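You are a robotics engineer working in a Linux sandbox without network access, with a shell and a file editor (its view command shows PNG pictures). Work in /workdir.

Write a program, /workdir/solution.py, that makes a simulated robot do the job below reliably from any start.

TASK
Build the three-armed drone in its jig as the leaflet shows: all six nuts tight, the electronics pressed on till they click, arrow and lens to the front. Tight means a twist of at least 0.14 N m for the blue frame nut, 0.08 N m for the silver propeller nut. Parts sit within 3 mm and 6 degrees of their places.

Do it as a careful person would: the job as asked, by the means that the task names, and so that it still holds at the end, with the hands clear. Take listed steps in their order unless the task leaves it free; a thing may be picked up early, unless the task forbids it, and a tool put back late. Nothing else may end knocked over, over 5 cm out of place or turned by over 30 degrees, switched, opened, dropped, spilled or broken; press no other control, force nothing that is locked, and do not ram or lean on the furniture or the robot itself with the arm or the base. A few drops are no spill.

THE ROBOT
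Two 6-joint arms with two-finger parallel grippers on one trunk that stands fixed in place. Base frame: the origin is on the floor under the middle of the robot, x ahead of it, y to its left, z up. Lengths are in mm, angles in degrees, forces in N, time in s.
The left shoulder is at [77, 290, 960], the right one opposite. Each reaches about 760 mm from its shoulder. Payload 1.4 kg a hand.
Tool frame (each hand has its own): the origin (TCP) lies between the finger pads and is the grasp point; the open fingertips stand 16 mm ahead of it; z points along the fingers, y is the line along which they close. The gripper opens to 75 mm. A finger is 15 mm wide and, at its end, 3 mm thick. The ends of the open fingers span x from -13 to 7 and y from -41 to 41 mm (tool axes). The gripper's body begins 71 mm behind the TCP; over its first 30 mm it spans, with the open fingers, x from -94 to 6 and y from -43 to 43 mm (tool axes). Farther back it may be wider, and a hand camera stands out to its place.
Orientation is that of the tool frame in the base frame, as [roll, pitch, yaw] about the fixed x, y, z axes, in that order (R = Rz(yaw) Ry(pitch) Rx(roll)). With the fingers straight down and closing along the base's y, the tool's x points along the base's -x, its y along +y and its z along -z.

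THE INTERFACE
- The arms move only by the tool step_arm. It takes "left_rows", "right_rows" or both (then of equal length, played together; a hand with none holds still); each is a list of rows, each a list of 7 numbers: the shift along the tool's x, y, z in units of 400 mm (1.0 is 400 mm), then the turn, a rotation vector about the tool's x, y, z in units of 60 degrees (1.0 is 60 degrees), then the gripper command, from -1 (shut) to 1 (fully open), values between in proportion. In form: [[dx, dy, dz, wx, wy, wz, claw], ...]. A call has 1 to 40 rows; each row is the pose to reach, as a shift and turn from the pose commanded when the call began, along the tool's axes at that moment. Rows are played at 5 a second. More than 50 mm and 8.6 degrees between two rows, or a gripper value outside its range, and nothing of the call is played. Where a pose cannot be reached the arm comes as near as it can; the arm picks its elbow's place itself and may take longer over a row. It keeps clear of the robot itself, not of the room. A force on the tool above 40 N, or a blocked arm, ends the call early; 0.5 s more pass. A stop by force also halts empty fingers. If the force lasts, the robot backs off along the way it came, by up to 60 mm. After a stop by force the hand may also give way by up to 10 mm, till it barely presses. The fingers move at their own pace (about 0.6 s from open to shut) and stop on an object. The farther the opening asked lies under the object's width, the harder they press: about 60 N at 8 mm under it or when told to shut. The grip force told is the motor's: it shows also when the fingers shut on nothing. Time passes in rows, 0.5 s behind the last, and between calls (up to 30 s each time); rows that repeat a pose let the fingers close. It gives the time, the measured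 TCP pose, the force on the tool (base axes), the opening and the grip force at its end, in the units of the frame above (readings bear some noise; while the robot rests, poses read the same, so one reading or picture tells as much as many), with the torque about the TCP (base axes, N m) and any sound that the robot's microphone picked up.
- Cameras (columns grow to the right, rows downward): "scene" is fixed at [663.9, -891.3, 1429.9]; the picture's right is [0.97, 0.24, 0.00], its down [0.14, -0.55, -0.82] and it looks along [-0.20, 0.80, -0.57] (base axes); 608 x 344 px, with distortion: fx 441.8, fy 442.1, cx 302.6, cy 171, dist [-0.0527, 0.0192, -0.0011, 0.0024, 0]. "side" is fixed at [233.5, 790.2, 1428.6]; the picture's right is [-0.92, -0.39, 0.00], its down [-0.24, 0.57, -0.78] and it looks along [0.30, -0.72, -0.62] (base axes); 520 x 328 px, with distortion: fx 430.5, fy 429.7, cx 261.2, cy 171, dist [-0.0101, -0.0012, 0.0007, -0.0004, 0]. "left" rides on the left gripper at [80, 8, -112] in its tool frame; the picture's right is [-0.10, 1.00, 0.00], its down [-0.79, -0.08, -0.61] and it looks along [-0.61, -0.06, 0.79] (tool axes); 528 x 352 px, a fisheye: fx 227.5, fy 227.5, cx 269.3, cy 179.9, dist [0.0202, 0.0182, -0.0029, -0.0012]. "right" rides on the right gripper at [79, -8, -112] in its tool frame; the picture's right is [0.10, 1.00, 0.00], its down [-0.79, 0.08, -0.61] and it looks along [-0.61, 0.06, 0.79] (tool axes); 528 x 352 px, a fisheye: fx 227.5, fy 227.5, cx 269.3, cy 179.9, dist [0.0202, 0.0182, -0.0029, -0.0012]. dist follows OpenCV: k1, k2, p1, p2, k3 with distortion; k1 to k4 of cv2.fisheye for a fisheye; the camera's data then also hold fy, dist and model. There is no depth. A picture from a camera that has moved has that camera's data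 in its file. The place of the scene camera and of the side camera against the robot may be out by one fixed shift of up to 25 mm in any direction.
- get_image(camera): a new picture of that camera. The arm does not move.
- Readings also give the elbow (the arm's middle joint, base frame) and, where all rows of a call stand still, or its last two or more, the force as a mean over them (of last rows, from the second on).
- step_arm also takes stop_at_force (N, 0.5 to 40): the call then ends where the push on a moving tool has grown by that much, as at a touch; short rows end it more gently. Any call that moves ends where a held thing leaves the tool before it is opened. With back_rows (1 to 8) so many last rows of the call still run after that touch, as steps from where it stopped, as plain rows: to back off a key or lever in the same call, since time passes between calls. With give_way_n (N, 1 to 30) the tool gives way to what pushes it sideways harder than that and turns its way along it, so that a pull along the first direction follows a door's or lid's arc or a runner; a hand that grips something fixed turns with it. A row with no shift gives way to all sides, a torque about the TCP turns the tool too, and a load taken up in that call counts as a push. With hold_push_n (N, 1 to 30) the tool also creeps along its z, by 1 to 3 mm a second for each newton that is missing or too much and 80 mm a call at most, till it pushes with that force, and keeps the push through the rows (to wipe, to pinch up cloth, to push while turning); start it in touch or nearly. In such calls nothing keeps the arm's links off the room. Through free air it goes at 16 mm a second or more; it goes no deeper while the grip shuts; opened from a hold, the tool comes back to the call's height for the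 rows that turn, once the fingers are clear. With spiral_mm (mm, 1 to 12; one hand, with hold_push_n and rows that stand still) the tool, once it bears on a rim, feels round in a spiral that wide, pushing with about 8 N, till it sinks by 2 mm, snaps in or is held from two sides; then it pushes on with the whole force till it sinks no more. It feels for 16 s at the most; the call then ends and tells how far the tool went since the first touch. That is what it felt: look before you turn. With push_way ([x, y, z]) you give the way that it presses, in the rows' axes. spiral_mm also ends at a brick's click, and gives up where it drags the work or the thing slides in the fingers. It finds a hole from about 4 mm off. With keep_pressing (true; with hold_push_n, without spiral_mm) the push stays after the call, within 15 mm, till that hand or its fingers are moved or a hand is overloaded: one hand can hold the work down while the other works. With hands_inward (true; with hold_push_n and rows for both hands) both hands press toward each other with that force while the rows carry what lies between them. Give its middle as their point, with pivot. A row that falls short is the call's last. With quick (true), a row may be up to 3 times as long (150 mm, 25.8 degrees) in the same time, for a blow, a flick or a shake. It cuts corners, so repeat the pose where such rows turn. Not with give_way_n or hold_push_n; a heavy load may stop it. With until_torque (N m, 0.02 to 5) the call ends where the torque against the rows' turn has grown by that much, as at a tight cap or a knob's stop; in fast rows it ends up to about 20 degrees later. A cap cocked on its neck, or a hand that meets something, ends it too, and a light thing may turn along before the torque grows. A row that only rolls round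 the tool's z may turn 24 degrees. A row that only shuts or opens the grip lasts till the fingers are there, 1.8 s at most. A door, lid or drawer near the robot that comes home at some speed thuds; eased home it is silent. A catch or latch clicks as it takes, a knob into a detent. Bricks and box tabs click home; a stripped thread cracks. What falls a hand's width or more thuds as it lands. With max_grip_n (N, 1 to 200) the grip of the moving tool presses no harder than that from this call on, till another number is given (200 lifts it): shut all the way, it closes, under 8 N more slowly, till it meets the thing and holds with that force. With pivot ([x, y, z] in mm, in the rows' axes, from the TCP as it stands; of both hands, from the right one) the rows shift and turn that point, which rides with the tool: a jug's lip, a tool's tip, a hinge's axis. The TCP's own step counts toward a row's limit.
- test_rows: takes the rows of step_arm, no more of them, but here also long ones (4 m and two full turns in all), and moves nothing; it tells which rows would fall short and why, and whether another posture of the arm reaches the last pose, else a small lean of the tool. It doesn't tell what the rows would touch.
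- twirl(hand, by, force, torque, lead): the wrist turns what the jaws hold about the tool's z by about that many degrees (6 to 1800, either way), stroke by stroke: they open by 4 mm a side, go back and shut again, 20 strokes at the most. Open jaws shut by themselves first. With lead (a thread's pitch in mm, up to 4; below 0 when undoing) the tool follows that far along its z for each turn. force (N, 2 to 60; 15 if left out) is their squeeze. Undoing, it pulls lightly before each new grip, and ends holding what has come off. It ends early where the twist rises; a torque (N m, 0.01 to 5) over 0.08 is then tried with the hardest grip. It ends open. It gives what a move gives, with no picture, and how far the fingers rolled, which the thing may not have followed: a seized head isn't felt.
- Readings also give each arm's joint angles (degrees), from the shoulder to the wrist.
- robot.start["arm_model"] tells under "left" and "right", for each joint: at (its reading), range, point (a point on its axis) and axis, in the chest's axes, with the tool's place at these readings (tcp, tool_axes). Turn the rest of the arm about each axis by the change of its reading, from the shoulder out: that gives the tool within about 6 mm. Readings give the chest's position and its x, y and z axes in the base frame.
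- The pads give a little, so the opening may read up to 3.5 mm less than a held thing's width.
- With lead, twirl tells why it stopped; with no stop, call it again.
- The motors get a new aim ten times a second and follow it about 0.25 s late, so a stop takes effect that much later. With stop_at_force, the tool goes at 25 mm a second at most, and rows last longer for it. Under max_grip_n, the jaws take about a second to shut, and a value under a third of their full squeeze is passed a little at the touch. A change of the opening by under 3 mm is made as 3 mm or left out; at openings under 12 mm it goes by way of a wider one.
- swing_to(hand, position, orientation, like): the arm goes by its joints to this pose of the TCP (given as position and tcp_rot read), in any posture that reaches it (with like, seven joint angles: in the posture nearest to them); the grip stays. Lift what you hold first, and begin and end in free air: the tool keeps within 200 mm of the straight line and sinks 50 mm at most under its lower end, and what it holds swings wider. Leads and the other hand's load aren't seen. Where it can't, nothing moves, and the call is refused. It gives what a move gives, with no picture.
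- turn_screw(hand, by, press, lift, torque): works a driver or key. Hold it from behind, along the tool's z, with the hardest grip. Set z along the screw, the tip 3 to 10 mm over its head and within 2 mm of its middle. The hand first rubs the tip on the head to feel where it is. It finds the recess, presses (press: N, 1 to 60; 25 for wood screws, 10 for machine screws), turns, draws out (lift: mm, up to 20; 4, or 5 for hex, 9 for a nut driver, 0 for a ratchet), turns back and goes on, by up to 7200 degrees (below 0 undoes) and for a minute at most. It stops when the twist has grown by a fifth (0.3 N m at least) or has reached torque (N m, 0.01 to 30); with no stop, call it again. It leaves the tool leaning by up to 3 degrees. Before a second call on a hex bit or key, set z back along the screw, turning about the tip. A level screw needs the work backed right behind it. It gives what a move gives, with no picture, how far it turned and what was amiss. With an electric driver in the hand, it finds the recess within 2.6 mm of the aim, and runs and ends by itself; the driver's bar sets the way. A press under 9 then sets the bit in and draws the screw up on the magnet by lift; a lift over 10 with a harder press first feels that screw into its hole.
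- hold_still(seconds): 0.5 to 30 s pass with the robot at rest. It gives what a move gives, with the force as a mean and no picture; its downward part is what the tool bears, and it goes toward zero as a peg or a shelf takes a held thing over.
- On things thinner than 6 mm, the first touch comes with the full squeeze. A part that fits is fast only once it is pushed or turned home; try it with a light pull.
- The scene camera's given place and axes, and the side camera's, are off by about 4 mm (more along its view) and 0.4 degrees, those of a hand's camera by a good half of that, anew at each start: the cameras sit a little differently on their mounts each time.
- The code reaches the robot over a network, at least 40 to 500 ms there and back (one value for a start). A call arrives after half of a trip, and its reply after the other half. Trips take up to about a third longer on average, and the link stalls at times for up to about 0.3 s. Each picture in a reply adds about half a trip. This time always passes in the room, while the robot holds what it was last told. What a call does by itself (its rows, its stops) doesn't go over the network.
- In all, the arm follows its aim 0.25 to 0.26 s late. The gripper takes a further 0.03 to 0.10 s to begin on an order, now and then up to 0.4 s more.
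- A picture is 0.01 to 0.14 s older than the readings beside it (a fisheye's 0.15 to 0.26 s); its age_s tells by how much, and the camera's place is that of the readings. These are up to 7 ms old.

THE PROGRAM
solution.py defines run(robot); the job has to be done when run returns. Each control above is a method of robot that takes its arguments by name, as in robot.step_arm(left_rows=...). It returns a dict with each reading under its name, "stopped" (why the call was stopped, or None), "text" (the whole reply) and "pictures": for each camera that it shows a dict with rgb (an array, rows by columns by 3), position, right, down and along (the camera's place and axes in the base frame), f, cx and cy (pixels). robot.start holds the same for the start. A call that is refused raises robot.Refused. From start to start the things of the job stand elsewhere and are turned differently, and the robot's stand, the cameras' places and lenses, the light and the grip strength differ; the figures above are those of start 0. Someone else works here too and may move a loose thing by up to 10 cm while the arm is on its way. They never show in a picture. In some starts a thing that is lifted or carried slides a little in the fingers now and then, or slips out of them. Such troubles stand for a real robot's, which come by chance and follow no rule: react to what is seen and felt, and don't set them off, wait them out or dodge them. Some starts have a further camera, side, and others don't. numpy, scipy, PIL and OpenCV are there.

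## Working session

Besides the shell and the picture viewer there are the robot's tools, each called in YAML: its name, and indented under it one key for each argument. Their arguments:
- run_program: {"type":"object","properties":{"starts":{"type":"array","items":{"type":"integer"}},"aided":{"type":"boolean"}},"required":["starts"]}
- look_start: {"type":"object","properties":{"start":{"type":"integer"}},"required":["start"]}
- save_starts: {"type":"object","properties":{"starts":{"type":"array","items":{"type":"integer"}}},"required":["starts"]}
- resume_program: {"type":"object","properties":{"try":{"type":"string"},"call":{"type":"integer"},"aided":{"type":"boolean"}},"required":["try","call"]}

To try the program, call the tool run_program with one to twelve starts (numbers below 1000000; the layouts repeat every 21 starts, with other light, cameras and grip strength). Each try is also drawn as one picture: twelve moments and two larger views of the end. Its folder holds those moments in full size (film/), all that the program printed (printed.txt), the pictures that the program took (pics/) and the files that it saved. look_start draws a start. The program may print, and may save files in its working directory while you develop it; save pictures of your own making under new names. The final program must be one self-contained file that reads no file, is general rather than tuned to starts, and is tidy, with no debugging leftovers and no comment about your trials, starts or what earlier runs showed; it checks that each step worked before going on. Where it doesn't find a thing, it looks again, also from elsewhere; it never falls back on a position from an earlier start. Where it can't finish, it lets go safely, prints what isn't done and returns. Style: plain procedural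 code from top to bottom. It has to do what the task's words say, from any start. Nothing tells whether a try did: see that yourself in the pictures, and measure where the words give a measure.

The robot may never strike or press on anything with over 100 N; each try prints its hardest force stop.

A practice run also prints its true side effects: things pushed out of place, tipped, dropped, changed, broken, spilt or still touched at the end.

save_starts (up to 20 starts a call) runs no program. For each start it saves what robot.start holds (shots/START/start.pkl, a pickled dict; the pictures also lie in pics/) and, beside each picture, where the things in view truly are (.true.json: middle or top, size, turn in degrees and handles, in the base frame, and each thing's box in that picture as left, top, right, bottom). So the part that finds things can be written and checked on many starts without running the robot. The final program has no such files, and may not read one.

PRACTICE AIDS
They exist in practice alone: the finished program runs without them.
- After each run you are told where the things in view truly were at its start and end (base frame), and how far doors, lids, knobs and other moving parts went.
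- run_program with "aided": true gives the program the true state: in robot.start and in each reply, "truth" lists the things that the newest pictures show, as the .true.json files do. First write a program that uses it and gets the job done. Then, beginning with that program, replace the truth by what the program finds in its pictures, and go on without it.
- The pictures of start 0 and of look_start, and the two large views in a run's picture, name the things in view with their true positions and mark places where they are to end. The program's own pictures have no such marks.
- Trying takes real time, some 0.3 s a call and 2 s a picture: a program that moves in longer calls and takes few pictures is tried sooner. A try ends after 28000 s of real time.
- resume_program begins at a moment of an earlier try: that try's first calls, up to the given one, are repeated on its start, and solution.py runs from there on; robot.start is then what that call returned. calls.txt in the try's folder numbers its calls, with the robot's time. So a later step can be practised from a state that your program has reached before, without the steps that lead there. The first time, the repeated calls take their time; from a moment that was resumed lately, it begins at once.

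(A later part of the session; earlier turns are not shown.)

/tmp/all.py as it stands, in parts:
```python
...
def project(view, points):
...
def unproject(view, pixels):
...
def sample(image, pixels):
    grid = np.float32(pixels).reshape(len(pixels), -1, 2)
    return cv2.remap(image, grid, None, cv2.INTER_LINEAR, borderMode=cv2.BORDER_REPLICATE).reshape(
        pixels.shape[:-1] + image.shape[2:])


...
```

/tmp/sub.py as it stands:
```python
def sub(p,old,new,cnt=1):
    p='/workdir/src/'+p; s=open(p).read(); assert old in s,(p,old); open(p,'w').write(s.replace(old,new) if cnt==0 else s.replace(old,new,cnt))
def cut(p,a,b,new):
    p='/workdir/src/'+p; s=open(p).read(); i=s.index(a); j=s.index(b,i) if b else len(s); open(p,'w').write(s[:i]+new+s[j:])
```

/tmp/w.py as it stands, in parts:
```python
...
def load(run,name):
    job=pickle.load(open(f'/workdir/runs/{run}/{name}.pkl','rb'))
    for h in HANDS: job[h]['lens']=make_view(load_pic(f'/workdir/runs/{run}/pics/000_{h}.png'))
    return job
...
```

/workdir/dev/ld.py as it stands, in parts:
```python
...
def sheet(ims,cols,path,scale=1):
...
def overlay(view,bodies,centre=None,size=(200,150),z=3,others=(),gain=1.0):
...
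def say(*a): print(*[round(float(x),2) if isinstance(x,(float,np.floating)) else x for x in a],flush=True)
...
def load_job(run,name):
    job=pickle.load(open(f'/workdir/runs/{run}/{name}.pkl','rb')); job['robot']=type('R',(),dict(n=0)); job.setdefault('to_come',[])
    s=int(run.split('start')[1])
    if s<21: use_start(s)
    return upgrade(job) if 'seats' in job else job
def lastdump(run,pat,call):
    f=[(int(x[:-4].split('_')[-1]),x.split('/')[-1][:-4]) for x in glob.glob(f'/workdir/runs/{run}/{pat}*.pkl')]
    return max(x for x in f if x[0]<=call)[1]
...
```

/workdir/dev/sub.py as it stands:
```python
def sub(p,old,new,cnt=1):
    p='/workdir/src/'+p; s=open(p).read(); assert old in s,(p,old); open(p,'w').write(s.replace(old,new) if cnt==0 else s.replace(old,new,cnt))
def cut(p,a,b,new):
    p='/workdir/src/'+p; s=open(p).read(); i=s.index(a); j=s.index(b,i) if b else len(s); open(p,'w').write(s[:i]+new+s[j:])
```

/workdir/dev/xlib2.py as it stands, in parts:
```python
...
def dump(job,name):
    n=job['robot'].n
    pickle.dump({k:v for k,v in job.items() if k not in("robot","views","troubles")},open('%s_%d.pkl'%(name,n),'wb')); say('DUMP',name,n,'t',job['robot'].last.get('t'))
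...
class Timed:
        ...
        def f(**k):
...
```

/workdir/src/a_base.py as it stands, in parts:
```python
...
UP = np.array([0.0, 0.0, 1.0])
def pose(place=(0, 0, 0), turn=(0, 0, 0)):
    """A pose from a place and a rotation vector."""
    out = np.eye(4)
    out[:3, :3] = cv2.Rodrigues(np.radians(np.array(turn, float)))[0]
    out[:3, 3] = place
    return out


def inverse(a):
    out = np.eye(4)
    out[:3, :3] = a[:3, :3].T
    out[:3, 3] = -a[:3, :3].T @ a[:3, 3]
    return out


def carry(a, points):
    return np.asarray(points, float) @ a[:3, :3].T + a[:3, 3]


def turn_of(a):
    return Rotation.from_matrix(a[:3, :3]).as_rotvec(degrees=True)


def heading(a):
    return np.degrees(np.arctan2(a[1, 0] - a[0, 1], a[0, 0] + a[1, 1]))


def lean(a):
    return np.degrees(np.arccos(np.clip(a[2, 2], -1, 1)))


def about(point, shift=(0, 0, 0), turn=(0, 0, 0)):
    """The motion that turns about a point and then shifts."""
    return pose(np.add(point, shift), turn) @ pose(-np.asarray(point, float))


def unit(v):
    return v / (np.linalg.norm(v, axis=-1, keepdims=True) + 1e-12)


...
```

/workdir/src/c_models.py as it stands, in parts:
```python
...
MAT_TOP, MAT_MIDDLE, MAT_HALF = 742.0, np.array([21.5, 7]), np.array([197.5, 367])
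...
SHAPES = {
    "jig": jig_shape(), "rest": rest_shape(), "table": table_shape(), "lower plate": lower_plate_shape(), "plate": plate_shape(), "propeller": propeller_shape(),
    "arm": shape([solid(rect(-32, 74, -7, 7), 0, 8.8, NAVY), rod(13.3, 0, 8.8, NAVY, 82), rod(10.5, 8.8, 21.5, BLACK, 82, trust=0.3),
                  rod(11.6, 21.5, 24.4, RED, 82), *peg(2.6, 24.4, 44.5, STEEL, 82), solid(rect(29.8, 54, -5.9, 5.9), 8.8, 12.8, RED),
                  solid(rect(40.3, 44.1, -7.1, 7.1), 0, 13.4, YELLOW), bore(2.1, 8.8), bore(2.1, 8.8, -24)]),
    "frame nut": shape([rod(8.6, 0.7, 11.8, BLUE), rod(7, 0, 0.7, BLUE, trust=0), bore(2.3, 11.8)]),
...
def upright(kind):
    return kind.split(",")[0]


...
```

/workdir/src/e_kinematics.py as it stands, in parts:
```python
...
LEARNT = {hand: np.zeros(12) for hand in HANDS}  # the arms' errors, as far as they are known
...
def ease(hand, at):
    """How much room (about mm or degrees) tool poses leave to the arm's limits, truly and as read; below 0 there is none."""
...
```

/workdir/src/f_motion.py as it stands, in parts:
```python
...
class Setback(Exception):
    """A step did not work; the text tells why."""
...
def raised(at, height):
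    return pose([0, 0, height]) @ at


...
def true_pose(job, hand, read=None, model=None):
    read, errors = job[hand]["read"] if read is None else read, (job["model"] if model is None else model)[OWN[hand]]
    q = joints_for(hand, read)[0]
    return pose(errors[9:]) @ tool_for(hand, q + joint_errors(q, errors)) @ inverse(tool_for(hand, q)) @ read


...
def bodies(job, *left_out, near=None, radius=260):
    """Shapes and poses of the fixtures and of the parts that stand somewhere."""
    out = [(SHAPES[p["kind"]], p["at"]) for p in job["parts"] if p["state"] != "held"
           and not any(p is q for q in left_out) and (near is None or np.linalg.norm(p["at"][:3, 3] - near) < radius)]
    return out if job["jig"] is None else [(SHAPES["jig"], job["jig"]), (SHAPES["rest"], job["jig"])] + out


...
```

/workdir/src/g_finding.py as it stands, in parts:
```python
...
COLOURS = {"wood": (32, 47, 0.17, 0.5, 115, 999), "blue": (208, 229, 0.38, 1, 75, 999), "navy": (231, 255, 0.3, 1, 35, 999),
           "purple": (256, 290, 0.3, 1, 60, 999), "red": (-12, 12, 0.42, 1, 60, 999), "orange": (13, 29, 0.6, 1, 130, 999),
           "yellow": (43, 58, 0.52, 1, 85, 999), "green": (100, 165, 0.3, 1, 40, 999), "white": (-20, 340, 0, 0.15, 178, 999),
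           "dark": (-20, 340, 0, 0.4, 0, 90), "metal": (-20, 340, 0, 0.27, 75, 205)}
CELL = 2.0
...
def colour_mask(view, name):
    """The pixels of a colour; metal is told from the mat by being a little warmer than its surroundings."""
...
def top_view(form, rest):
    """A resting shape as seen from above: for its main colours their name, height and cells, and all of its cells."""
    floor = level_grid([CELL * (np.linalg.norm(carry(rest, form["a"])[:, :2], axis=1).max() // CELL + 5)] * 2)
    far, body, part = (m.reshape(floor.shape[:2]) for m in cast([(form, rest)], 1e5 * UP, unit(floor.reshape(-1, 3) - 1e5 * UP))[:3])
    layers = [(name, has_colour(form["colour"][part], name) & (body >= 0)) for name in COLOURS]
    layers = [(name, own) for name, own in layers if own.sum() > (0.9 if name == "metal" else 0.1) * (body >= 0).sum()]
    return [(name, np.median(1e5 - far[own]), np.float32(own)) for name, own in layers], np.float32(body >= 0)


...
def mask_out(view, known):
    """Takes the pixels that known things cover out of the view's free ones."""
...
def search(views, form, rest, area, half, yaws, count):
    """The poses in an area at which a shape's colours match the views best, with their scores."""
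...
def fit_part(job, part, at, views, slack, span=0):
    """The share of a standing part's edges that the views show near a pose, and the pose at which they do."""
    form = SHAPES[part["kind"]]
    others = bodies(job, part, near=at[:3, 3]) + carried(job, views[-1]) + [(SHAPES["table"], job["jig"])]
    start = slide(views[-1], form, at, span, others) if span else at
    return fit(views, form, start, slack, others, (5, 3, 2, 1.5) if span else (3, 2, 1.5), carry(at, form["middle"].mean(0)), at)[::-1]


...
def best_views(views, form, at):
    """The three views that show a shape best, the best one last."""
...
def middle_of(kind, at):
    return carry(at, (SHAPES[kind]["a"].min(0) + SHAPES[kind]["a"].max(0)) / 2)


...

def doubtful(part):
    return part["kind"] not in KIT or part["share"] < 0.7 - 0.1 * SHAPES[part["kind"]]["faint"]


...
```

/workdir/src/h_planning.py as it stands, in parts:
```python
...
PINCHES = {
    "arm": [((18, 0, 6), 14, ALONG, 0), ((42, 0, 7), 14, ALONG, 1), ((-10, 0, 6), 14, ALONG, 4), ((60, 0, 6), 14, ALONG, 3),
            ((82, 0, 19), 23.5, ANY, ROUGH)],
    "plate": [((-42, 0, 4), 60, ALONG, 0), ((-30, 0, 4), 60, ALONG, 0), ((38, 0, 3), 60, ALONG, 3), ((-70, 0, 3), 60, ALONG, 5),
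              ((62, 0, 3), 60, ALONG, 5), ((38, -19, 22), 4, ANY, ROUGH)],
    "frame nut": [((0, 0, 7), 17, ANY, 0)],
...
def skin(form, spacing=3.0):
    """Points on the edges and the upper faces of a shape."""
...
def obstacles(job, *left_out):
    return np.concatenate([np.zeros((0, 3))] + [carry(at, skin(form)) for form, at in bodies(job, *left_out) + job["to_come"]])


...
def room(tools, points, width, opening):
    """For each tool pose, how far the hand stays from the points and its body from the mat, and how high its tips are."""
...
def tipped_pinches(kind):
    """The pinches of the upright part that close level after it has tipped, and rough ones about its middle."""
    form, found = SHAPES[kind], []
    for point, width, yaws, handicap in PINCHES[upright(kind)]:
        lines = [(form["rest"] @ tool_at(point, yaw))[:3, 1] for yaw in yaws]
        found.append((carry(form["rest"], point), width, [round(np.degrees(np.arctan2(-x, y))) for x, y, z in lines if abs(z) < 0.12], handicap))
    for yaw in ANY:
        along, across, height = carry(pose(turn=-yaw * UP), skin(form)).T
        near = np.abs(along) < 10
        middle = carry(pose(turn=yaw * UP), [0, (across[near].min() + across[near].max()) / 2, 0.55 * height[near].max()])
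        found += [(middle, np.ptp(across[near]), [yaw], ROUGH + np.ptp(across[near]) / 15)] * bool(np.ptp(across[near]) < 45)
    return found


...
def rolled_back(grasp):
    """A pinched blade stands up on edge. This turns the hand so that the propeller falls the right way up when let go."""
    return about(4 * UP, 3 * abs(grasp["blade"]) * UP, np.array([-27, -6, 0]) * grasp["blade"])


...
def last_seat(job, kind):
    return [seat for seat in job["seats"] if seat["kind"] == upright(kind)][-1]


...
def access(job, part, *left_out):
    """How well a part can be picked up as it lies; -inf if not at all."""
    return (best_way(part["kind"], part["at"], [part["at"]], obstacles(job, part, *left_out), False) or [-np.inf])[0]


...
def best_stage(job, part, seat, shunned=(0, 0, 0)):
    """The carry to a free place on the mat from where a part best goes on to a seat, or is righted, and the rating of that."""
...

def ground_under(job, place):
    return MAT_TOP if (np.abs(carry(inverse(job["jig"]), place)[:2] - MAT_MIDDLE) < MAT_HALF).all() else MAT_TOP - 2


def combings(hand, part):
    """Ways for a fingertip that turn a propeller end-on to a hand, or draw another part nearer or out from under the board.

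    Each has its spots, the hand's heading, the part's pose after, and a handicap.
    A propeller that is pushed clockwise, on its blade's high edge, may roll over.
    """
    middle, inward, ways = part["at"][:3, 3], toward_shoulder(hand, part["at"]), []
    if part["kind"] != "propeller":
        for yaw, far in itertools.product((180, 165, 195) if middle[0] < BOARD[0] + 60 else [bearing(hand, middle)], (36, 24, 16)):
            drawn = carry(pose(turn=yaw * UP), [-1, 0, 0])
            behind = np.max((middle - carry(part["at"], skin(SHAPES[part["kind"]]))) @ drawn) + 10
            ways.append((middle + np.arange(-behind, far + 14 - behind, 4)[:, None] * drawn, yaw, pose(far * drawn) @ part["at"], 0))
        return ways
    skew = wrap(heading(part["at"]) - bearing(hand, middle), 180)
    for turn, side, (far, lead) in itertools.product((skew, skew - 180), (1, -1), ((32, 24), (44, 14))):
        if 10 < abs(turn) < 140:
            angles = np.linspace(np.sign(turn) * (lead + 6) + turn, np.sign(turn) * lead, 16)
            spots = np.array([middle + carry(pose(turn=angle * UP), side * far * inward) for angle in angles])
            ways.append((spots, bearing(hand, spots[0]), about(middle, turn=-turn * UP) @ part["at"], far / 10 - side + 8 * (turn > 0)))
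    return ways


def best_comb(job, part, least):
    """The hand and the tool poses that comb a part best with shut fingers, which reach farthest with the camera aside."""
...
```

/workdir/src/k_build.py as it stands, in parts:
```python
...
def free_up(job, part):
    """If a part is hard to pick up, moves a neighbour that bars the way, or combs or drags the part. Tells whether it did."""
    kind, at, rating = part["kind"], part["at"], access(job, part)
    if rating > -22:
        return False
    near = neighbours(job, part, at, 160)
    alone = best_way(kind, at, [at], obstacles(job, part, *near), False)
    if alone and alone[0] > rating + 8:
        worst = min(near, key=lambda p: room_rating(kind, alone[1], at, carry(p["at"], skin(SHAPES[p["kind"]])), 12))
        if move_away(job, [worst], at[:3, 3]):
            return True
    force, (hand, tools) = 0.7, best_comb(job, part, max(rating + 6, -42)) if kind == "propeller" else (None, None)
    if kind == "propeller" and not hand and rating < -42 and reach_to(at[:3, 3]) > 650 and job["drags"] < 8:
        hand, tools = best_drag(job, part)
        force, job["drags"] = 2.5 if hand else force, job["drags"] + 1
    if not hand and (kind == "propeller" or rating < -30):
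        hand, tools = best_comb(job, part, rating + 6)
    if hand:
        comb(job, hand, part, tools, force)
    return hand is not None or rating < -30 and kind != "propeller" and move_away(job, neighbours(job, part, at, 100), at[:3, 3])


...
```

```bash
cd /workdir && cat > /tmp/e1.py <<'E'
exec(open('/workdir/dev/sub.py').read())
# tipped propellers: combed and pinched by a blade like upright ones
sub('h_planning.py','''    form, found = SHAPES[kind], []
    for point, width, yaws, handicap in PINCHES[upright(kind)]:''','''    form, found = SHAPES[kind], [pinch for pinch in PINCHES["propeller"] if upright(kind) == "propeller" and pinch[0][0]]
    for point, width, yaws, handicap in PINCHES[upright(kind)]:''',1)
sub('h_planning.py','''"""The pinches of the upright part that close level after it has tipped, and rough ones about its middle."""''',
 '''"""The pinches of the upright part that close level after it has tipped, those of a blade, and rough ones about its middle."""''',1)
sub('h_planning.py','''    return about(4 * UP, 3 * abs(grasp["blade"]) * UP, np.array([-27, -6, 0]) * grasp["blade"])''',
'''    amount, end = abs(grasp["blade"]), np.sign(grasp["tool"][0, 3] + 15)
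    return about(4 * UP, 3 * amount * UP, np.array([-27 * grasp["blade"], -6 * amount * end, 0]))''',1)
sub('h_planning.py','''    if part["kind"] != "propeller":
        for yaw, far in''','''    if upright(part["kind"]) != "propeller":
        for yaw, far in''',1)
sub('k_build.py','''    force, (hand, tools) = 0.7, best_comb(job, part, max(rating + 6, -42)) if kind == "propeller" else (None, None)''',
'''    bladed = upright(kind) == "propeller"
    force, (hand, tools) = 0.7, best_comb(job, part, max(rating + 6, -42)) if bladed else (None, None)''',1)
sub('k_build.py','''    if not hand and (kind == "propeller" or rating < -30):''','''    if not hand and (bladed or rating < -30):''',1)
sub('k_build.py','''rating < -30 and kind != "propeller" and move_away''','''rating < -30 and not bladed and move_away''',1)
# a part under an overhang is drawn out before it is lifted
sub('h_planning.py','''def ground_under(job, place):''','''def way_out(job, hand, part):
    """The shortest level shift that takes a part, just gripped on the mat, out from under whatever overhangs it."""
    body, points, tool = carry(part["at"], skin(SHAPES[part["kind"]])), obstacles(job), true_pose(job, hand)
    over, everything = KDTree(points[points[:, 2] > body[:, 2].max(), :2]), KDTree(points)
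    if body[:, 2].min() > MAT_TOP + 4 or over.query(body[:, :2])[0].min() > 3:
        return np.zeros(3)
    least = min(everything.query(body)[0].min(), 2) - 0.5
    for far, yaw in itertools.product(range(4, 61, 4), range(0, 360, 15)):
        shifts = np.linspace(0, 1, 7)[1:, None] * carry(pose(turn=yaw * UP), [far, 0, 0])
        tools = np.array([pose(shift + 3 * UP) @ tool for shift in shifts])
        if over.query((body + shifts[-1])[:, :2])[0].min() > 9 and everything.query(body + shifts[:, None])[0].min() > least \\
                and ease(hand, tools).min() > 2 and room(tools, points, part["width"], part["width"])[0].min() > 0:
            return shifts[-1]
    raise Setback(f"the {part['kind']} cannot be drawn out from where it lies")


def ground_under(job, place):''',1)
E
python /tmp/e1.py
cat > /tmp/t206.py <<'E'
exec(open('/workdir/dev/ld.py').read())
import time
job=load_job('055_start164',lastdump('055_start164','seat0',9999))
job['parts']=[p for p in job['parts'] if p['state']!='loose']
k=[n for n in SHAPES if n.startswith('propeller, tipped')][0]
for hd in (81,-99,50,23,-157,0):
    part=dict(kind=k,state='loose',at=pose([720,-21,MAT_TOP],[0,0,hd]),share=0.8); job['parts'].append(part)
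    t=time.time(); r=access(job,part)
    print(hd,'tipped',r,time.time()-t)
    for least in (max(r+6,-42),r+6):
        h,tools=best_comb(job,part,least); print('   comb',least,h,None if h is None else (carry(inverse(part['at']),carry(tools[0],[1,0,15])),carry(inverse(part['at']),carry(tools[-1],[1,0,15]))),time.time()-t)
    if hd in(23,-157):
        w=best_stage(job,part,last_seat(job,k))[0]; print('   stage',w and (w[0],w[1]['name'],w[2]['name'],w[3],w[4][:3,3],turn_of(rolled_back(w[2]))),time.time()-t)
    job['parts'].pop()
E
timeout 100 python /tmp/t206.py > /tmp/t206.txt 2>&1 &
cat > /tmp/t200.py <<'E'
exec(open('/workdir/dev/ld.py').read())
import time
job,V,L=pickle.load(open('/tmp/j200.pkl','rb')); LEARNT.update(L); t=time.time()
form=SHAPES['plate']
for v in V:
    v.pop('free',None); mask_out(v,v['near']+bodies(job))
views=V[:3]; found=[]
for tilt in itertools.product((-24,0,24),(-14,0,14)):
    rest=pose([0,0,38],[*tilt,0])
    for score,at in search(views,form,rest,pose([*job['jig'][:2,3],MAT_TOP]),(180,200),range(0,360,8),2):
        found.append((score,at,tilt))
print(time.time()-t)
res=[]
for score,at,tilt in sorted(found,key=lambda e:-e[0]):
    for turn in (0,180):
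        a=about(middle_of('plate',at),turn=turn*at[:3,2])@at
        vs=best_views(views,form,a)
        for span in (14,7):
            share,a=fit_part(job,dict(kind='plate'),a,vs,[8,8,10,12,10,8],span)
        print(round(score,2),tilt,turn,len(vs),round(share,2),a[:3,3].round(),round(heading(a)),round(lean(a)),round(time.time()-t,1)); res.append((share,a))
a=max(res,key=lambda e:e[0])[1]
sheet([overlay(v,[(form,a)],a[:3,3],(200,150),2) for v in V[:3]+[V[13],V[14],V[11]]],3,'/tmp/pv.png'); pickle.dump(a,open('/tmp/a200.pkl','wb'))
E
timeout 100 python /tmp/t200.py; wait; cat /tmp/t206.txt
```

```text
1.8314990997314453
0.56 (24, -14) 0 3 0.28 [511.  40. 786.] 161 28 2.0
0.56 (24, -14) 180 3 0.3 [518.  37. 776.] -17 26 2.2
0.55 (-24, 14) 0 3 0.16 [506.  38. 776.] 161 24 2.4
0.55 (-24, 14) 180 3 0.18 [520.  37. 785.] -23 16 2.6
0.53 (0, -14) 0 3 0.24 [498.  43. 775.] 153 12 2.8
0.53 (0, -14) 180 3 0.24 [516.  40. 778.] -28 14 3.0
0.53 (-24, -14) 0 3 0.19 [501.  39. 778.] 152 27 3.2
0.53 (-24, -14) 180 3 0.21 [519.  42. 782.] -29 34 3.4
0.52 (-24, 0) 0 3 0.17 [496.  38. 776.] 152 17 3.5
0.52 (-24, 0) 180 3 0.19 [524.  31. 786.] -29 17 3.7
0.52 (24, 0) 0 3 0.23 [502.  46. 784.] 152 22 3.9
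0.52 (24, 0) 180 3 0.21 [504.  40. 784.] -26 24 4.1
0.51 (0, 14) 0 3 0.18 [496.  48. 780.] 151 15 4.3
0.51 (0, 14) 180 3 0.2 [519.  36. 782.] -28 12 4.5
0.51 (0, 0) 0 3 0.21 [494.  36. 785.] 152 3 4.7
0.51 (0, 0) 180 3 0.2 [511.  36. 774.] -28 3 4.9
0.51 (24, 14) 0 3 0.18 [498.  35. 780.] 148 29 5.1
0.51 (24, 14) 180 3 0.2 [517.  29. 779.] -29 29 5.3
0.5 (-24, -14) 0 3 0.22 [520.  31. 773.] -31 26 5.5
0.5 (-24, -14) 180 3 0.22 [488.  53. 777.] 150 27 5.7
0.49 (24, 14) 0 3 0.21 [517.  38. 787.] -33 23 5.9
0.49 (24, 14) 180 3 0.18 [489.  49. 778.] 148 24 6.1
0.48 (24, 0) 0 3 0.26 [522.  27. 783.] 121 25 6.3
0.48 (24, 0) 180 3 0.24 [537.  20. 784.] -61 25 6.5
0.48 (-24, 0) 0 3 0.2 [525.  29. 783.] 122 17 6.7
0.48 (-24, 0) 180 3 0.19 [533.  10. 776.] -55 21 6.9
0.48 (0, -14) 0 3 0.19 [532.  30. 787.] 123 18 7.1
0.48 (0, -14) 180 3 0.2 [531.  -2. 763.] -63 10 7.3
0.47 (0, 14) 0 3 0.21 [527.  25. 779.] 119 16 7.5
0.47 (0, 14) 180 3 0.22 [530.  15. 785.] -59 13 7.7
0.47 (0, 0) 0 3 0.2 [531.  27. 781.] 122 4 7.9
0.47 (0, 0) 180 3 0.21 [521.   6. 771.] -57 5 8.1
0.46 (24, -14) 0 3 0.21 [535.   2. 776.] -49 27 8.2
0.46 (24, -14) 180 3 0.2 [530.  13. 774.] 133 15 8.4
0.39 (-24, 14) 0 3 0.19 [549.  24. 774.] 175 22 8.6
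0.39 (-24, 14) 180 3 0.19 [575.   2. 786.] -7 22 8.8
81 tipped -inf 0.2890653610229492
   comb -42 None None 1.9562749862670898
   comb -inf right (array([-27.71, -16.  ,   2.5 ]), array([-26.5 ,  17.93,   2.5 ])) 3.5605785846710205
-99 tipped -inf 0.06601595878601074
   comb -42 None None 1.1666030883789062
   comb -inf right (array([27.71, 16.  ,  2.5 ]), array([ 26.5 , -17.93,   2.5 ])) 2.8084068298339844
50 tipped -55.60890291742853 0.09502553939819336
   comb -42 None None 1.299861192703247
   comb -49.60890291742853 right (array([-27.71, -16.  ,   2.5 ]), array([-31.95,   1.72,   2.5 ])) 2.6585123538970947
23 tipped -43.73629168345213 0.08415484428405762
   comb -37.73629168345213 None None 0.8568375110626221
   comb -37.73629168345213 None None 1.6057860851287842
   stage (np.float64(-40.93670739494676), (1, 0, 50, 2.5), (1, 0, 50, 2.5), 'right', array([ 362.97, -148.76,  742.  ]), array([-33.75,   7.5 ,   0.  ])) 21.31864595413208
-157 tipped -43.73629168345213 0.07171392440795898
   comb -37.73629168345213 None None 0.7145578861236572
   comb -37.73629168345213 None None 1.3516428470611572
   stage (np.float64(-40.93670739494676), (4, 180, 50, 2.5), (4, 180, 50, 2.5), 'right', array([ 362.11, -148.97,  742.  ]), array([-33.75,  -7.5 ,   0.  ])) 20.822095155715942
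0 tipped -inf 0.09176087379455566
   comb -42 None None 0.7606000900268555
   comb -inf right (array([-27.71,  16.  ,   2.5 ]), array([-31.99,   0.61,   2.5 ])) 1.8174571990966797
```

View /tmp/pv.png

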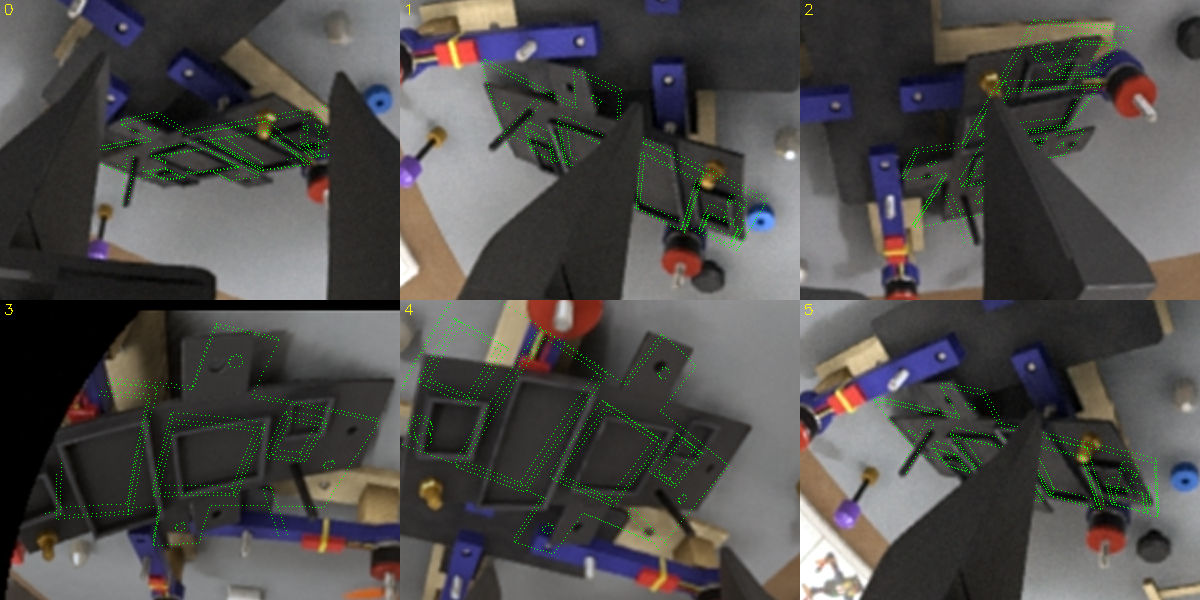

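```bash
cd /workdir && cat > /tmp/e2.py <<'E'
exec(open('/workdir/dev/sub.py').read())
sub('g_finding.py','''def doubtful(part):''','''def find_leaning_plate(job, views):
    """Looks in the views for a plate that has fallen onto the jig or the arms, where it may lean any way."""
    form, part, trials = SHAPES["plate"], dict(kind="plate", state="loose"), []
    for view in views:
        view.pop("free", None)
        mask_out(view, view["near"] + bodies(job))
    for _, rough in search(views, form, pose(36 * UP), raised(job["jig"], -1), (200, 220), range(0, 360, 8), 1):
        best = best_views(views, form, rough)
        for yaw, end, roll, pitch in itertools.product(range(-30, 31, 10), (0, 180), (-30, -15, 0, 15, 30), (-12, 0, 12)):
            start = rough @ pose(turn=(yaw + end) * UP) @ pose(turn=[roll, pitch, 0])
            trials.append(fit_part(job, part, start, best[-1:], [8, 8, 8, 8, 6, 6], 24))
    fits = []
    for _, at in sorted(trials, key=lambda entry: -entry[0])[:12]:
        for slack in (8, 4, 4):
            share, at = fit_part(job, part, at, best_views(views, form, at), [slack] * 6, 4)
        fits.append((share, at))
    share, at = max(fits, key=lambda entry: entry[0], default=(0, None))
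    say("  leaning", share, at is None or (at[:3, 3], heading(at), lean(at)), [round(f[0], 2) for f in fits])  #DBG
    if share > 0.45:
        job["parts"].append(dict(part, at=at, share=share))


def doubtful(part):''',1)
E
python /tmp/e2.py
cat > /tmp/t200.py <<'E'
exec(open('/workdir/dev/ld.py').read())
import time
job,V,L=pickle.load(open('/tmp/j200.pkl','rb')); LEARNT.update(L); t=time.time()
form=SHAPES['plate']
views=[V[int(k)] for k in sys.argv[1].split(',')]
find_leaning_plate(job,views); print(time.time()-t)
p=job['parts'][-1]
if p['kind']=='plate':
    a=p['at']; pickle.dump(a,open('/tmp/a200.pkl','wb')); print(turn_of(a))
    if len(sys.argv)>2: sheet([overlay(v,[(form,a)],a[:3,3],(200,150),2) for v in V[:3]+[V[13],V[14],V[11]]],3,'/tmp/pv.png')
E
timeout 100 python /tmp/t200.py 0,1,2 & timeout 100 python /tmp/t200.py 0,1,2,10,11,12,13,14,15 x; wait
```

```text
  leaning 0.28 (array([499.42,  48.69, 780.93]), np.float64(150.94033607213262), np.float64(30.95183257474677)) [np.float64(0.23), np.float64(0.28), np.float64(0.26), np.float64(0.28), np.float64(0.25), np.float64(0.23), np.float64(0.23), np.float64(0.21), np.float64(0.25), np.float64(0.23), np.float64(0.22), np.float64(0.26)]
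15.27917742729187
  leaning 0.24 (array([517.63,  14.7 , 785.66]), np.float64(-36.34241038313214), np.float64(13.1485765704004)) [np.float64(0.18), np.float64(0.19), np.float64(0.22), np.float64(0.15), np.float64(0.23), np.float64(0.16), np.float64(0.2), np.float64(0.18), np.float64(0.2), np.float64(0.24), np.float64(0.17), np.float64(0.19)]
16.78191614151001
```

View /tmp/pv.png

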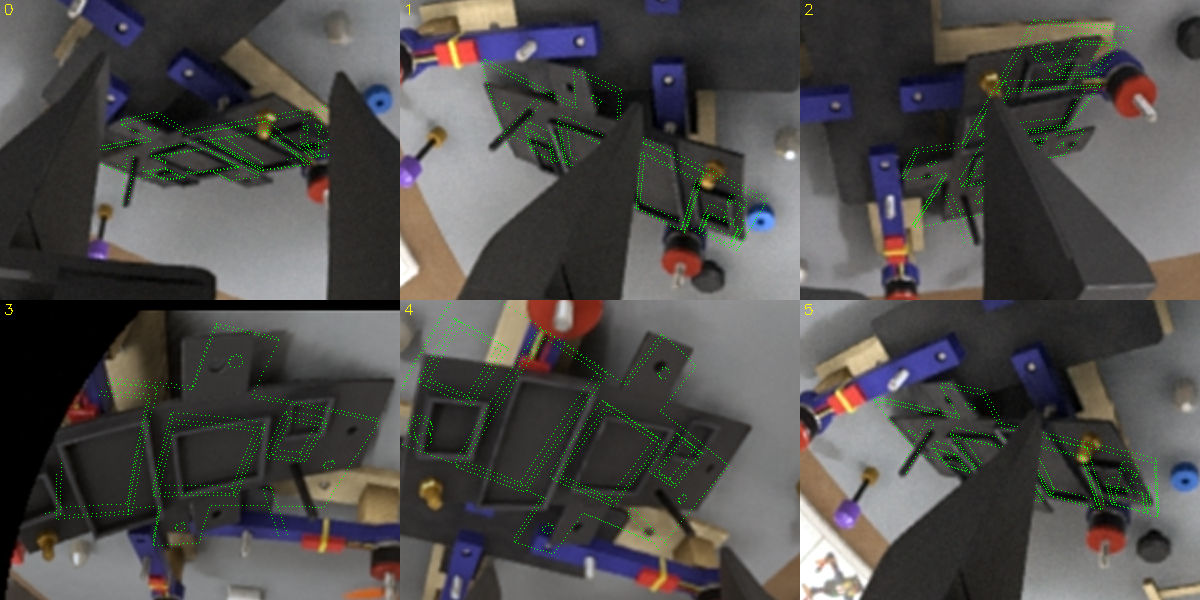

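```bash
cd /workdir && sed -n '/^def plate_shape/,/^def /p' src/c_models.py; cat > /tmp/t201.py <<'E'
exec(open('/workdir/dev/ld.py').read())
job,V,L=pickle.load(open('/tmp/j200.pkl','rb')); LEARNT.update(L)
form=SHAPES['plate']; a=pickle.load(open('/tmp/a200.pkl','rb')); W=V[:3]+[V[13],V[14],V[11]]
def tri(d):
    A=np.zeros((3,3));b=np.zeros(3)
    for k,q in d.items():
        v=W[k]; px=project(v,a[:3,3])-[100,75]+np.array(q)/2; r=unit(unproject(v,px[None])[0]); M=np.eye(3)-np.outer(r,r); A+=M;b+=M@v['at'][:3,3]
    return np.linalg.solve(A,b)
B=tri({0:(266,121),1:(312,172),2:(189,78),3:(47,248),4:(30,195),5:(289,146)})
M=tri({0:(128,204),1:(92,148),2:(177,243),3:(312,216),4:(302,235),5:(103,174)})
M0=tri({0:(133,158),1:(130,113),2:(166,197),3:(294,166),4:(258,192),5:(132,140)})
print(B,M,M0)
P=np.array([[-78,-21,11],[38,-19,33],[38,-19,4]]);Q=np.array([B,M,M0])
R,_=Rotation.align_vectors(Q-Q.mean(0),P-P.mean(0)); at=np.eye(4); at[:3,:3]=R.as_matrix(); at[:3,3]=Q.mean(0)-R.apply(P.mean(0)); print(at[:3,3],R.as_euler('xyz',degrees=True))
for s in (8,4,4):
    share,at=fit_part(job,dict(kind='plate'),at,W,[s]*6,4); print(share,at[:3,3],Rotation.from_matrix(at[:3,:3]).as_euler('xyz',degrees=True))
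print([round(fit_part(job,dict(kind='plate'),at,[v],[2]*6,4)[0],2) for v in W])
pickle.dump(at,open('/tmp/true200.pkl','wb'))
for v in V:
    v.pop('free',None); mask_out(v,v['near']+bodies(job))
for views in (V[:3],V):
  for rest in (pose(36*UP),pose(36*UP,[-35,0,0]),pose(36*UP,[35,0,0])):
    print([(round(s,2),r[:3,3].round(),round(heading(r))) for s,r in search(views, form, rest, raised(job["jig"], -1), (200, 220), range(0, 360, 8), 2)])
sheet([overlay(v,[(form,at)],a[:3,3],(200,150),2) for v in W],3,'/tmp/pv.png')
E
timeout 100 python /tmp/t201.py
```

```text
def plate_shape():
    solids = [solid(rect(-89.9, 75.9, -29.9, 29.9), 0, 2.5, CARBON), solid(rect(-11.9, 11.9, -55.9, 55.9), 0, 2.5, CARBON),
              *peg(2, 2.5, 36, BLACK, 38, -19, 1), rod(4.2, 2.5, 6, BRASS, -78, -21), rod(2.5, 6, 14.5, BRASS, -78, -21)]
    solids += [bore(2.5, 2.5, x, y, 0.3) for x, y in STUDS]
    for x, y, a, b in POCKETS.values():
        a, b = a + 0.5, b + 0.5
        solids += [solid(side, 2.5, 7, (84, 84, 88), trust=0.3) for side in (
            rect(x - a - 1.8, x - a, y - b - 1.8, y + b + 1.8), rect(x + a, x + a + 1.8, y - b - 1.8, y + b + 1.8),
            rect(x - a, x + a, y - b - 1.8, y - b), rect(x - a, x + a, y + b, y + b + 1.8))]
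    return shape(solids)


def propeller_shape():
[453.21  21.38 815.56] [572.52  24.34 794.55] [559.68  19.54 767.7 ]
[522.77  38.58 774.5 ] [-9.73 20.67 -1.42]
0.641440700952484 [522.98  38.31 774.92] [-9.71 22.34 -2.77]
0.6433453650745873 [522.98  38.32 774.96] [-9.71 22.36 -2.76]
0.6417720027979682 [522.98  38.33 774.95] [-9.7  22.36 -2.77]
[np.float64(0.61), np.float64(0.66), np.float64(0.63), np.float64(0.65), np.float64(0.7), np.float64(0.65)]
[(np.float32(0.52), array([498.,  42., 778.]), 152), (np.float32(0.47), array([528.,  26., 778.]), 120)]
[(np.float32(0.53), array([500.,  44., 778.]), 152), (np.float32(0.5), array([526.,  26., 778.]), 120)]
[(np.float32(0.53), array([500.,  42., 778.]), 152), (np.float32(0.51), array([526.,  26., 778.]), 120)]
[(np.float32(0.46), array([532.,  34., 778.]), 120), (np.float32(0.43), array([504.,  40., 778.]), 152)]
[(np.float32(0.45), array([524.,  68., 778.]), 80), (np.float32(0.44), array([534.,  18., 778.]), -64)]
[(np.float32(0.47), array([534.,  20., 778.]), -64), (np.float32(0.44), array([528.,  46., 778.]), -64)]
```

View /tmp/pv.png

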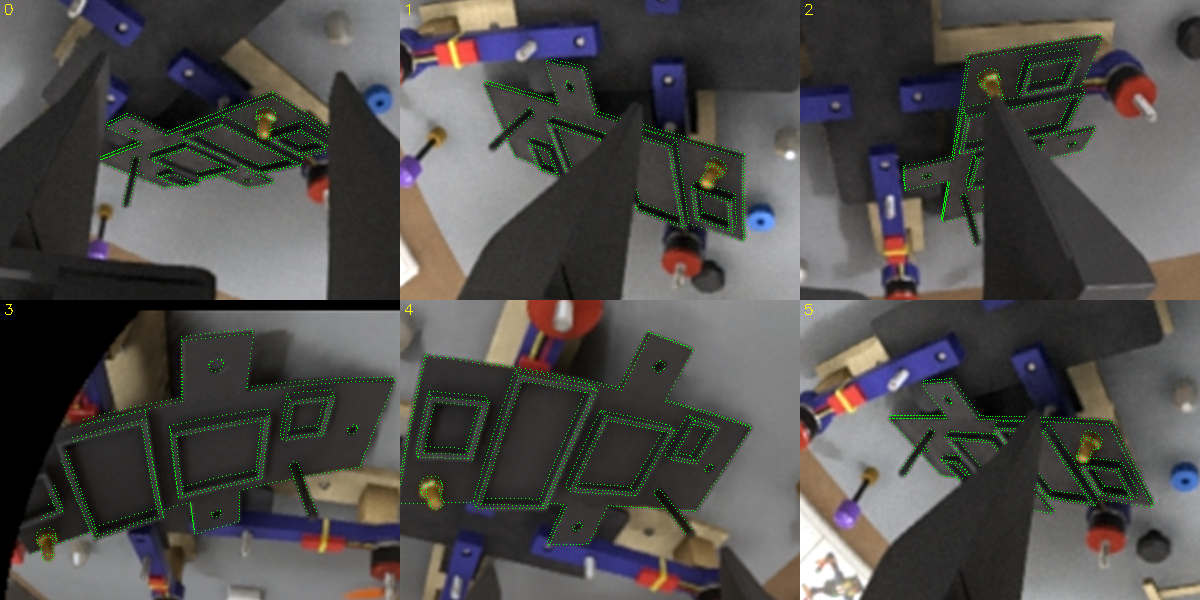

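```bash
cd /workdir && cat > /tmp/e3.py <<'E'
exec(open('/workdir/dev/sub.py').read())
s=open('/workdir/src/g_finding.py').read()
a=s.index('def find_leaning_plate'); b=s.index('def doubtful(part):')
s=s[:a]+'''def votes(views, name, points):
    """For points in space, how many more views show a colour there than show another one."""
    total = 0
    for view in views:
        total = total + sample(view["free"] * (2 * colour_mask(view, name) - 1), project(view, points))
    return total


def find_leaning_plate(job, views):
    """Looks for a plate that has fallen onto the jig or the arms: first for its brass socket, then for how it leans from there."""
    form, part, socket, fits = SHAPES["plate"], dict(kind="plate", state="loose"), np.array([-78, -21, 8]), []
    for view in views:
        view.pop("free", None)
        mask_out(view, view["near"] + bodies(job, *[p for p in job["parts"] if p["kind"] == "arm"])[2:])
    cells = carry(job["jig"], np.mgrid[-160:220:3, -200:200:3, 6:100:3].reshape(3, -1).T)
    brass = votes(views, "brass", cells) - votes(views, "brass", cells + 14 * UP).clip(0)
    turns = Rotation.from_euler("xyz", np.mgrid[-36:37:6, -36:37:6, 0:360:5].reshape(3, -1).T, degrees=True).as_matrix()
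    inside, outside = ([(x, y, 2) for x in range(-85, 72, 13) for y in (-side, side)] + [(0, -side - 26, 2), (0, side + 26, 2)] * 2
                       for side in (25, 36))
    outside = [point for point in outside if not 0 < abs(point[0]) < 18] + [(x, y, 2) for x in (-96, 82) for y in (-20, 0, 20)]
    for _ in range(4):
        place = cells[brass.argmax()]
        brass[np.linalg.norm(cells - place, axis=1) < 12] = -np.inf
        dark = [votes(views, "dark", place + (points - socket) @ turns.swapaxes(1, 2)).sum(1) for points in (inside, outside)]
        for k in np.argsort(dark[1] - dark[0])[:6]:
            at = pose(place, Rotation.from_matrix(turns[k]).as_rotvec(degrees=True)) @ pose(-socket)
            for slack in (6, 4, 3):
                share, at = fit_part(job, part, at, best_views(views, form, at), [slack] * 6, 4)
            fits.append((share, at))
    share, at = max(fits, key=lambda entry: entry[0])
    say("  leaning", share, at[:3, 3], heading(at), lean(at), np.array([f[0] for f in fits]))  #DBG
    if share > 0.48:
        job["parts"].append(dict(part, at=at, share=share))


'''+s[b:]
s=s.replace('''           "dark": (-20, 340, 0, 0.4, 0, 90), "metal"''','''           "brass": (28, 48, 0.55, 1, 70, 999), "dark": (-20, 340, 0, 0.4, 0, 90), "metal"''')
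open('/workdir/src/g_finding.py','w').write(s)
E
python /tmp/e3.py; grep -n "BRASS" src/a_base.py src/b_solids.py src/c_models.py | head -2; sed -n '/^def sample/,/^def /p;/^def project/,/^def /p' src/*.py | head -40
cat > /tmp/t202.py <<'E'
exec(open('/workdir/dev/ld.py').read())
for k in SHAPES:
    if k not in ('jig','rest','table','lower plate'):
        n=[l[0] for l in top_view(SHAPES[k],np.eye(4))[0]]
        if 'brass' in n: print('BRASS LAYER',k,n)
E
timeout 100 python /tmp/t200.py 0,1,2 &  (timeout 100 python /tmp/t200.py 0,1,2,10,11,12,13,14,15; python /tmp/t202.py); wait
```

```text
src/c_models.py:5:GREEN, PURPLE, BRASS, BLACK, ORANGE = (35, 125, 60), (120, 70, 180), (160, 110, 35), (25, 25, 27), (230, 105, 35)
src/c_models.py:60:              *peg(2, 2.5, 36, BLACK, 38, -19, 1), rod(4.2, 2.5, 6, BRASS, -78, -21), rod(2.5, 6, 14.5, BRASS, -78, -21)]
def project(view, points):
    p, k = carry(inverse(view["at"]), points), view["k"]
    if view["fisheye"]:
        r = np.hypot(p[..., 0], p[..., 1]) + 1e-9
        a = np.minimum(np.arctan2(r, p[..., 2]), 1.5)
        xy = p[..., :2] * (a * np.polyval(np.r_[k[3::-1], 1], a * a) / r)[..., None]
    else:
        x, y = np.moveaxis(np.clip(p[..., :2] / np.maximum(p[..., 2:], 1), -1.2, 1.2), -1, 0)
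        r = x * x + y * y
        g = 1 + r * (k[0] + r * (k[1] + r * k[4]))
        xy = np.stack([x * g + 2 * k[2] * x * y + k[3] * (r + 2 * x * x),
                       y * g + 2 * k[3] * x * y + k[2] * (r + 2 * y * y)], -1)
    return xy * view["f"] + view["c"]


def unproject(view, pixels):
def sample(image, pixels):
    grid = np.float32(pixels).reshape(len(pixels), -1, 2)
    return cv2.remap(image, grid, None, cv2.INTER_LINEAR, borderMode=cv2.BORDER_REPLICATE).reshape(
        pixels.shape[:-1] + image.shape[2:])


def outline(view, form, at, others=(), spacing=2.0, most=900):
BRASS LAYER antenna, tipped by (0, 87.5, 0) ['purple', 'brass', 'dark']
Traceback (most recent call last):
  File "/tmp/t200.py", line 6, in <module>
    find_leaning_plate(job,views); print(time.time()-t)
    ~~~~~~~~~~~~~~~~~~^^^^^^^^^^^
  File "/workdir/src/g_finding.py", line 190, in find_leaning_plate
    brass = votes(views, "brass", cells) - votes(views, "brass", cells + 14 * UP).clip(0)
            ~~~~~^^^^^^^^^^^^^^^^^^^^^^^
  File "/workdir/src/g_finding.py", line 179, in votes
    total = total + sample(view["free"] * (2 * colour_mask(view, name) - 1), project(view, points))
                    ~~~~~~^^^^^^^^^^^^^^^^^^^^^^^^^^^^^^^^^^^^^^^^^^^^^^^^^^^^^^^^^^^^^^^^^^^^^^^^^
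  File "/workdir/src/d_vision.py", line 92, in sample
    return cv2.remap(image, grid, None, cv2.INTER_LINEAR, borderMode=cv2.BORDER_REPLICATE).reshape(
           ~~~~~~~~~^^^^^^^^^^^^^^^^^^^^^^^^^^^^^^^^^^^^^^^^^^^^^^^^^^^^^^^^^^^^^^^^^^^^^^
cv2.error: OpenCV(4.12.0) /io/opencv/modules/imgproc/src/imgwarp.cpp:1713: error: (-215:Assertion failed) dst.cols < SHRT_MAX && dst.rows < SHRT_MAX && src.cols < SHRT_MAX && src.rows < SHRT_MAX in function 'remap'

Traceback (most recent call last):
  File "/tmp/t200.py", line 6, in <module>
    find_leaning_plate(job,views); print(time.time()-t)
    ~~~~~~~~~~~~~~~~~~^^^^^^^^^^^
  File "/workdir/src/g_finding.py", line 190, in find_leaning_plate
    brass = votes(views, "brass", cells) - votes(views, "brass", cells + 14 * UP).clip(0)
            ~~~~~^^^^^^^^^^^^^^^^^^^^^^^
  File "/workdir/src/g_finding.py", line 179, in votes
    total = total + sample(view["free"] * (2 * colour_mask(view, name) - 1), project(view, points))
                    ~~~~~~^^^^^^^^^^^^^^^^^^^^^^^^^^^^^^^^^^^^^^^^^^^^^^^^^^^^^^^^^^^^^^^^^^^^^^^^^
  File "/workdir/src/d_vision.py", line 92, in sample
    return cv2.remap(image, grid, None, cv2.INTER_LINEAR, borderMode=cv2.BORDER_REPLICATE).reshape(
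           ~~~~~~~~~^^^^^^^^^^^^^^^^^^^^^^^^^^^^^^^^^^^^^^^^^^^^^^^^^^^^^^^^^^^^^^^^^^^^^^
cv2.error: OpenCV(4.12.0) /io/opencv/modules/imgproc/src/imgwarp.cpp:1713: error: (-215:Assertion failed) dst.cols < SHRT_MAX && dst.rows < SHRT_MAX && src.cols < SHRT_MAX && src.rows < SHRT_MAX in function 'remap'
```

```bash
cd /workdir && cat > /tmp/e4.py <<'E'
exec(open('/workdir/dev/sub.py').read())
sub('g_finding.py','''& (body >= 0)) for name in COLOURS]''','''& (body >= 0)) for name in COLOURS if name != "brass"]''',1)
sub('g_finding.py','''np.mgrid[-160:220:3, -200:200:3, 6:100:3].reshape(3, -1).T)''','''np.mgrid[-160:220:3, -200:200:3, 6:102:3].reshape(3, -1, 32).transpose(1, 2, 0))''',1)
sub('g_finding.py','''        place = cells[brass.argmax()]
        brass[np.linalg.norm(cells - place, axis=1) < 12] = -np.inf''','''        place = cells.reshape(-1, 3)[brass.argmax()]
        brass[np.linalg.norm(cells - place, axis=-1) < 12] = -np.inf
        say("  socket?", place)  #DBG''',1)
E
python /tmp/e4.py; timeout 100 python /tmp/t200.py 0,1,2 &  (timeout 100 python /tmp/t200.py 0,1,2,10,11,12,13,14,15); wait
```

```text
  socket? [334.05 -45.87 749.  ]
  socket? [364.04 -21.85 752.  ]
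  socket? [340.05 -39.87 788.  ]
  socket? [454.01  23.2  815.  ]
  socket? [340.04 -30.87 773.  ]
  socket? [583.04 -24.72 788.  ]
  socket? [340.04 -24.87 761.  ]
  leaning 0.13 [291.81 -59.08 721.55] -148.77 34.93 [0.09 0.1  0.1  0.08 0.09 0.07 0.1  0.11 0.08 0.08 0.09 0.08 0.1  0.09 0.09 0.08 0.09 0.09 0.09 0.09 0.11 0.08 0.09 0.13]
7.523843765258789
  socket? [340.03 -15.87 749.  ]
  leaning 0.64 [523.09  38.47 774.8 ] -0.76 24.21 [0.08 0.08 0.05 0.08 0.09 0.09 0.63 0.64 0.64 0.63 0.64 0.64 0.18 0.17 0.16 0.17 0.17 0.19 0.09 0.12 0.12 0.1  0.08 0.07]
9.68595266342163
[-8.9  22.52 -0.74]
```

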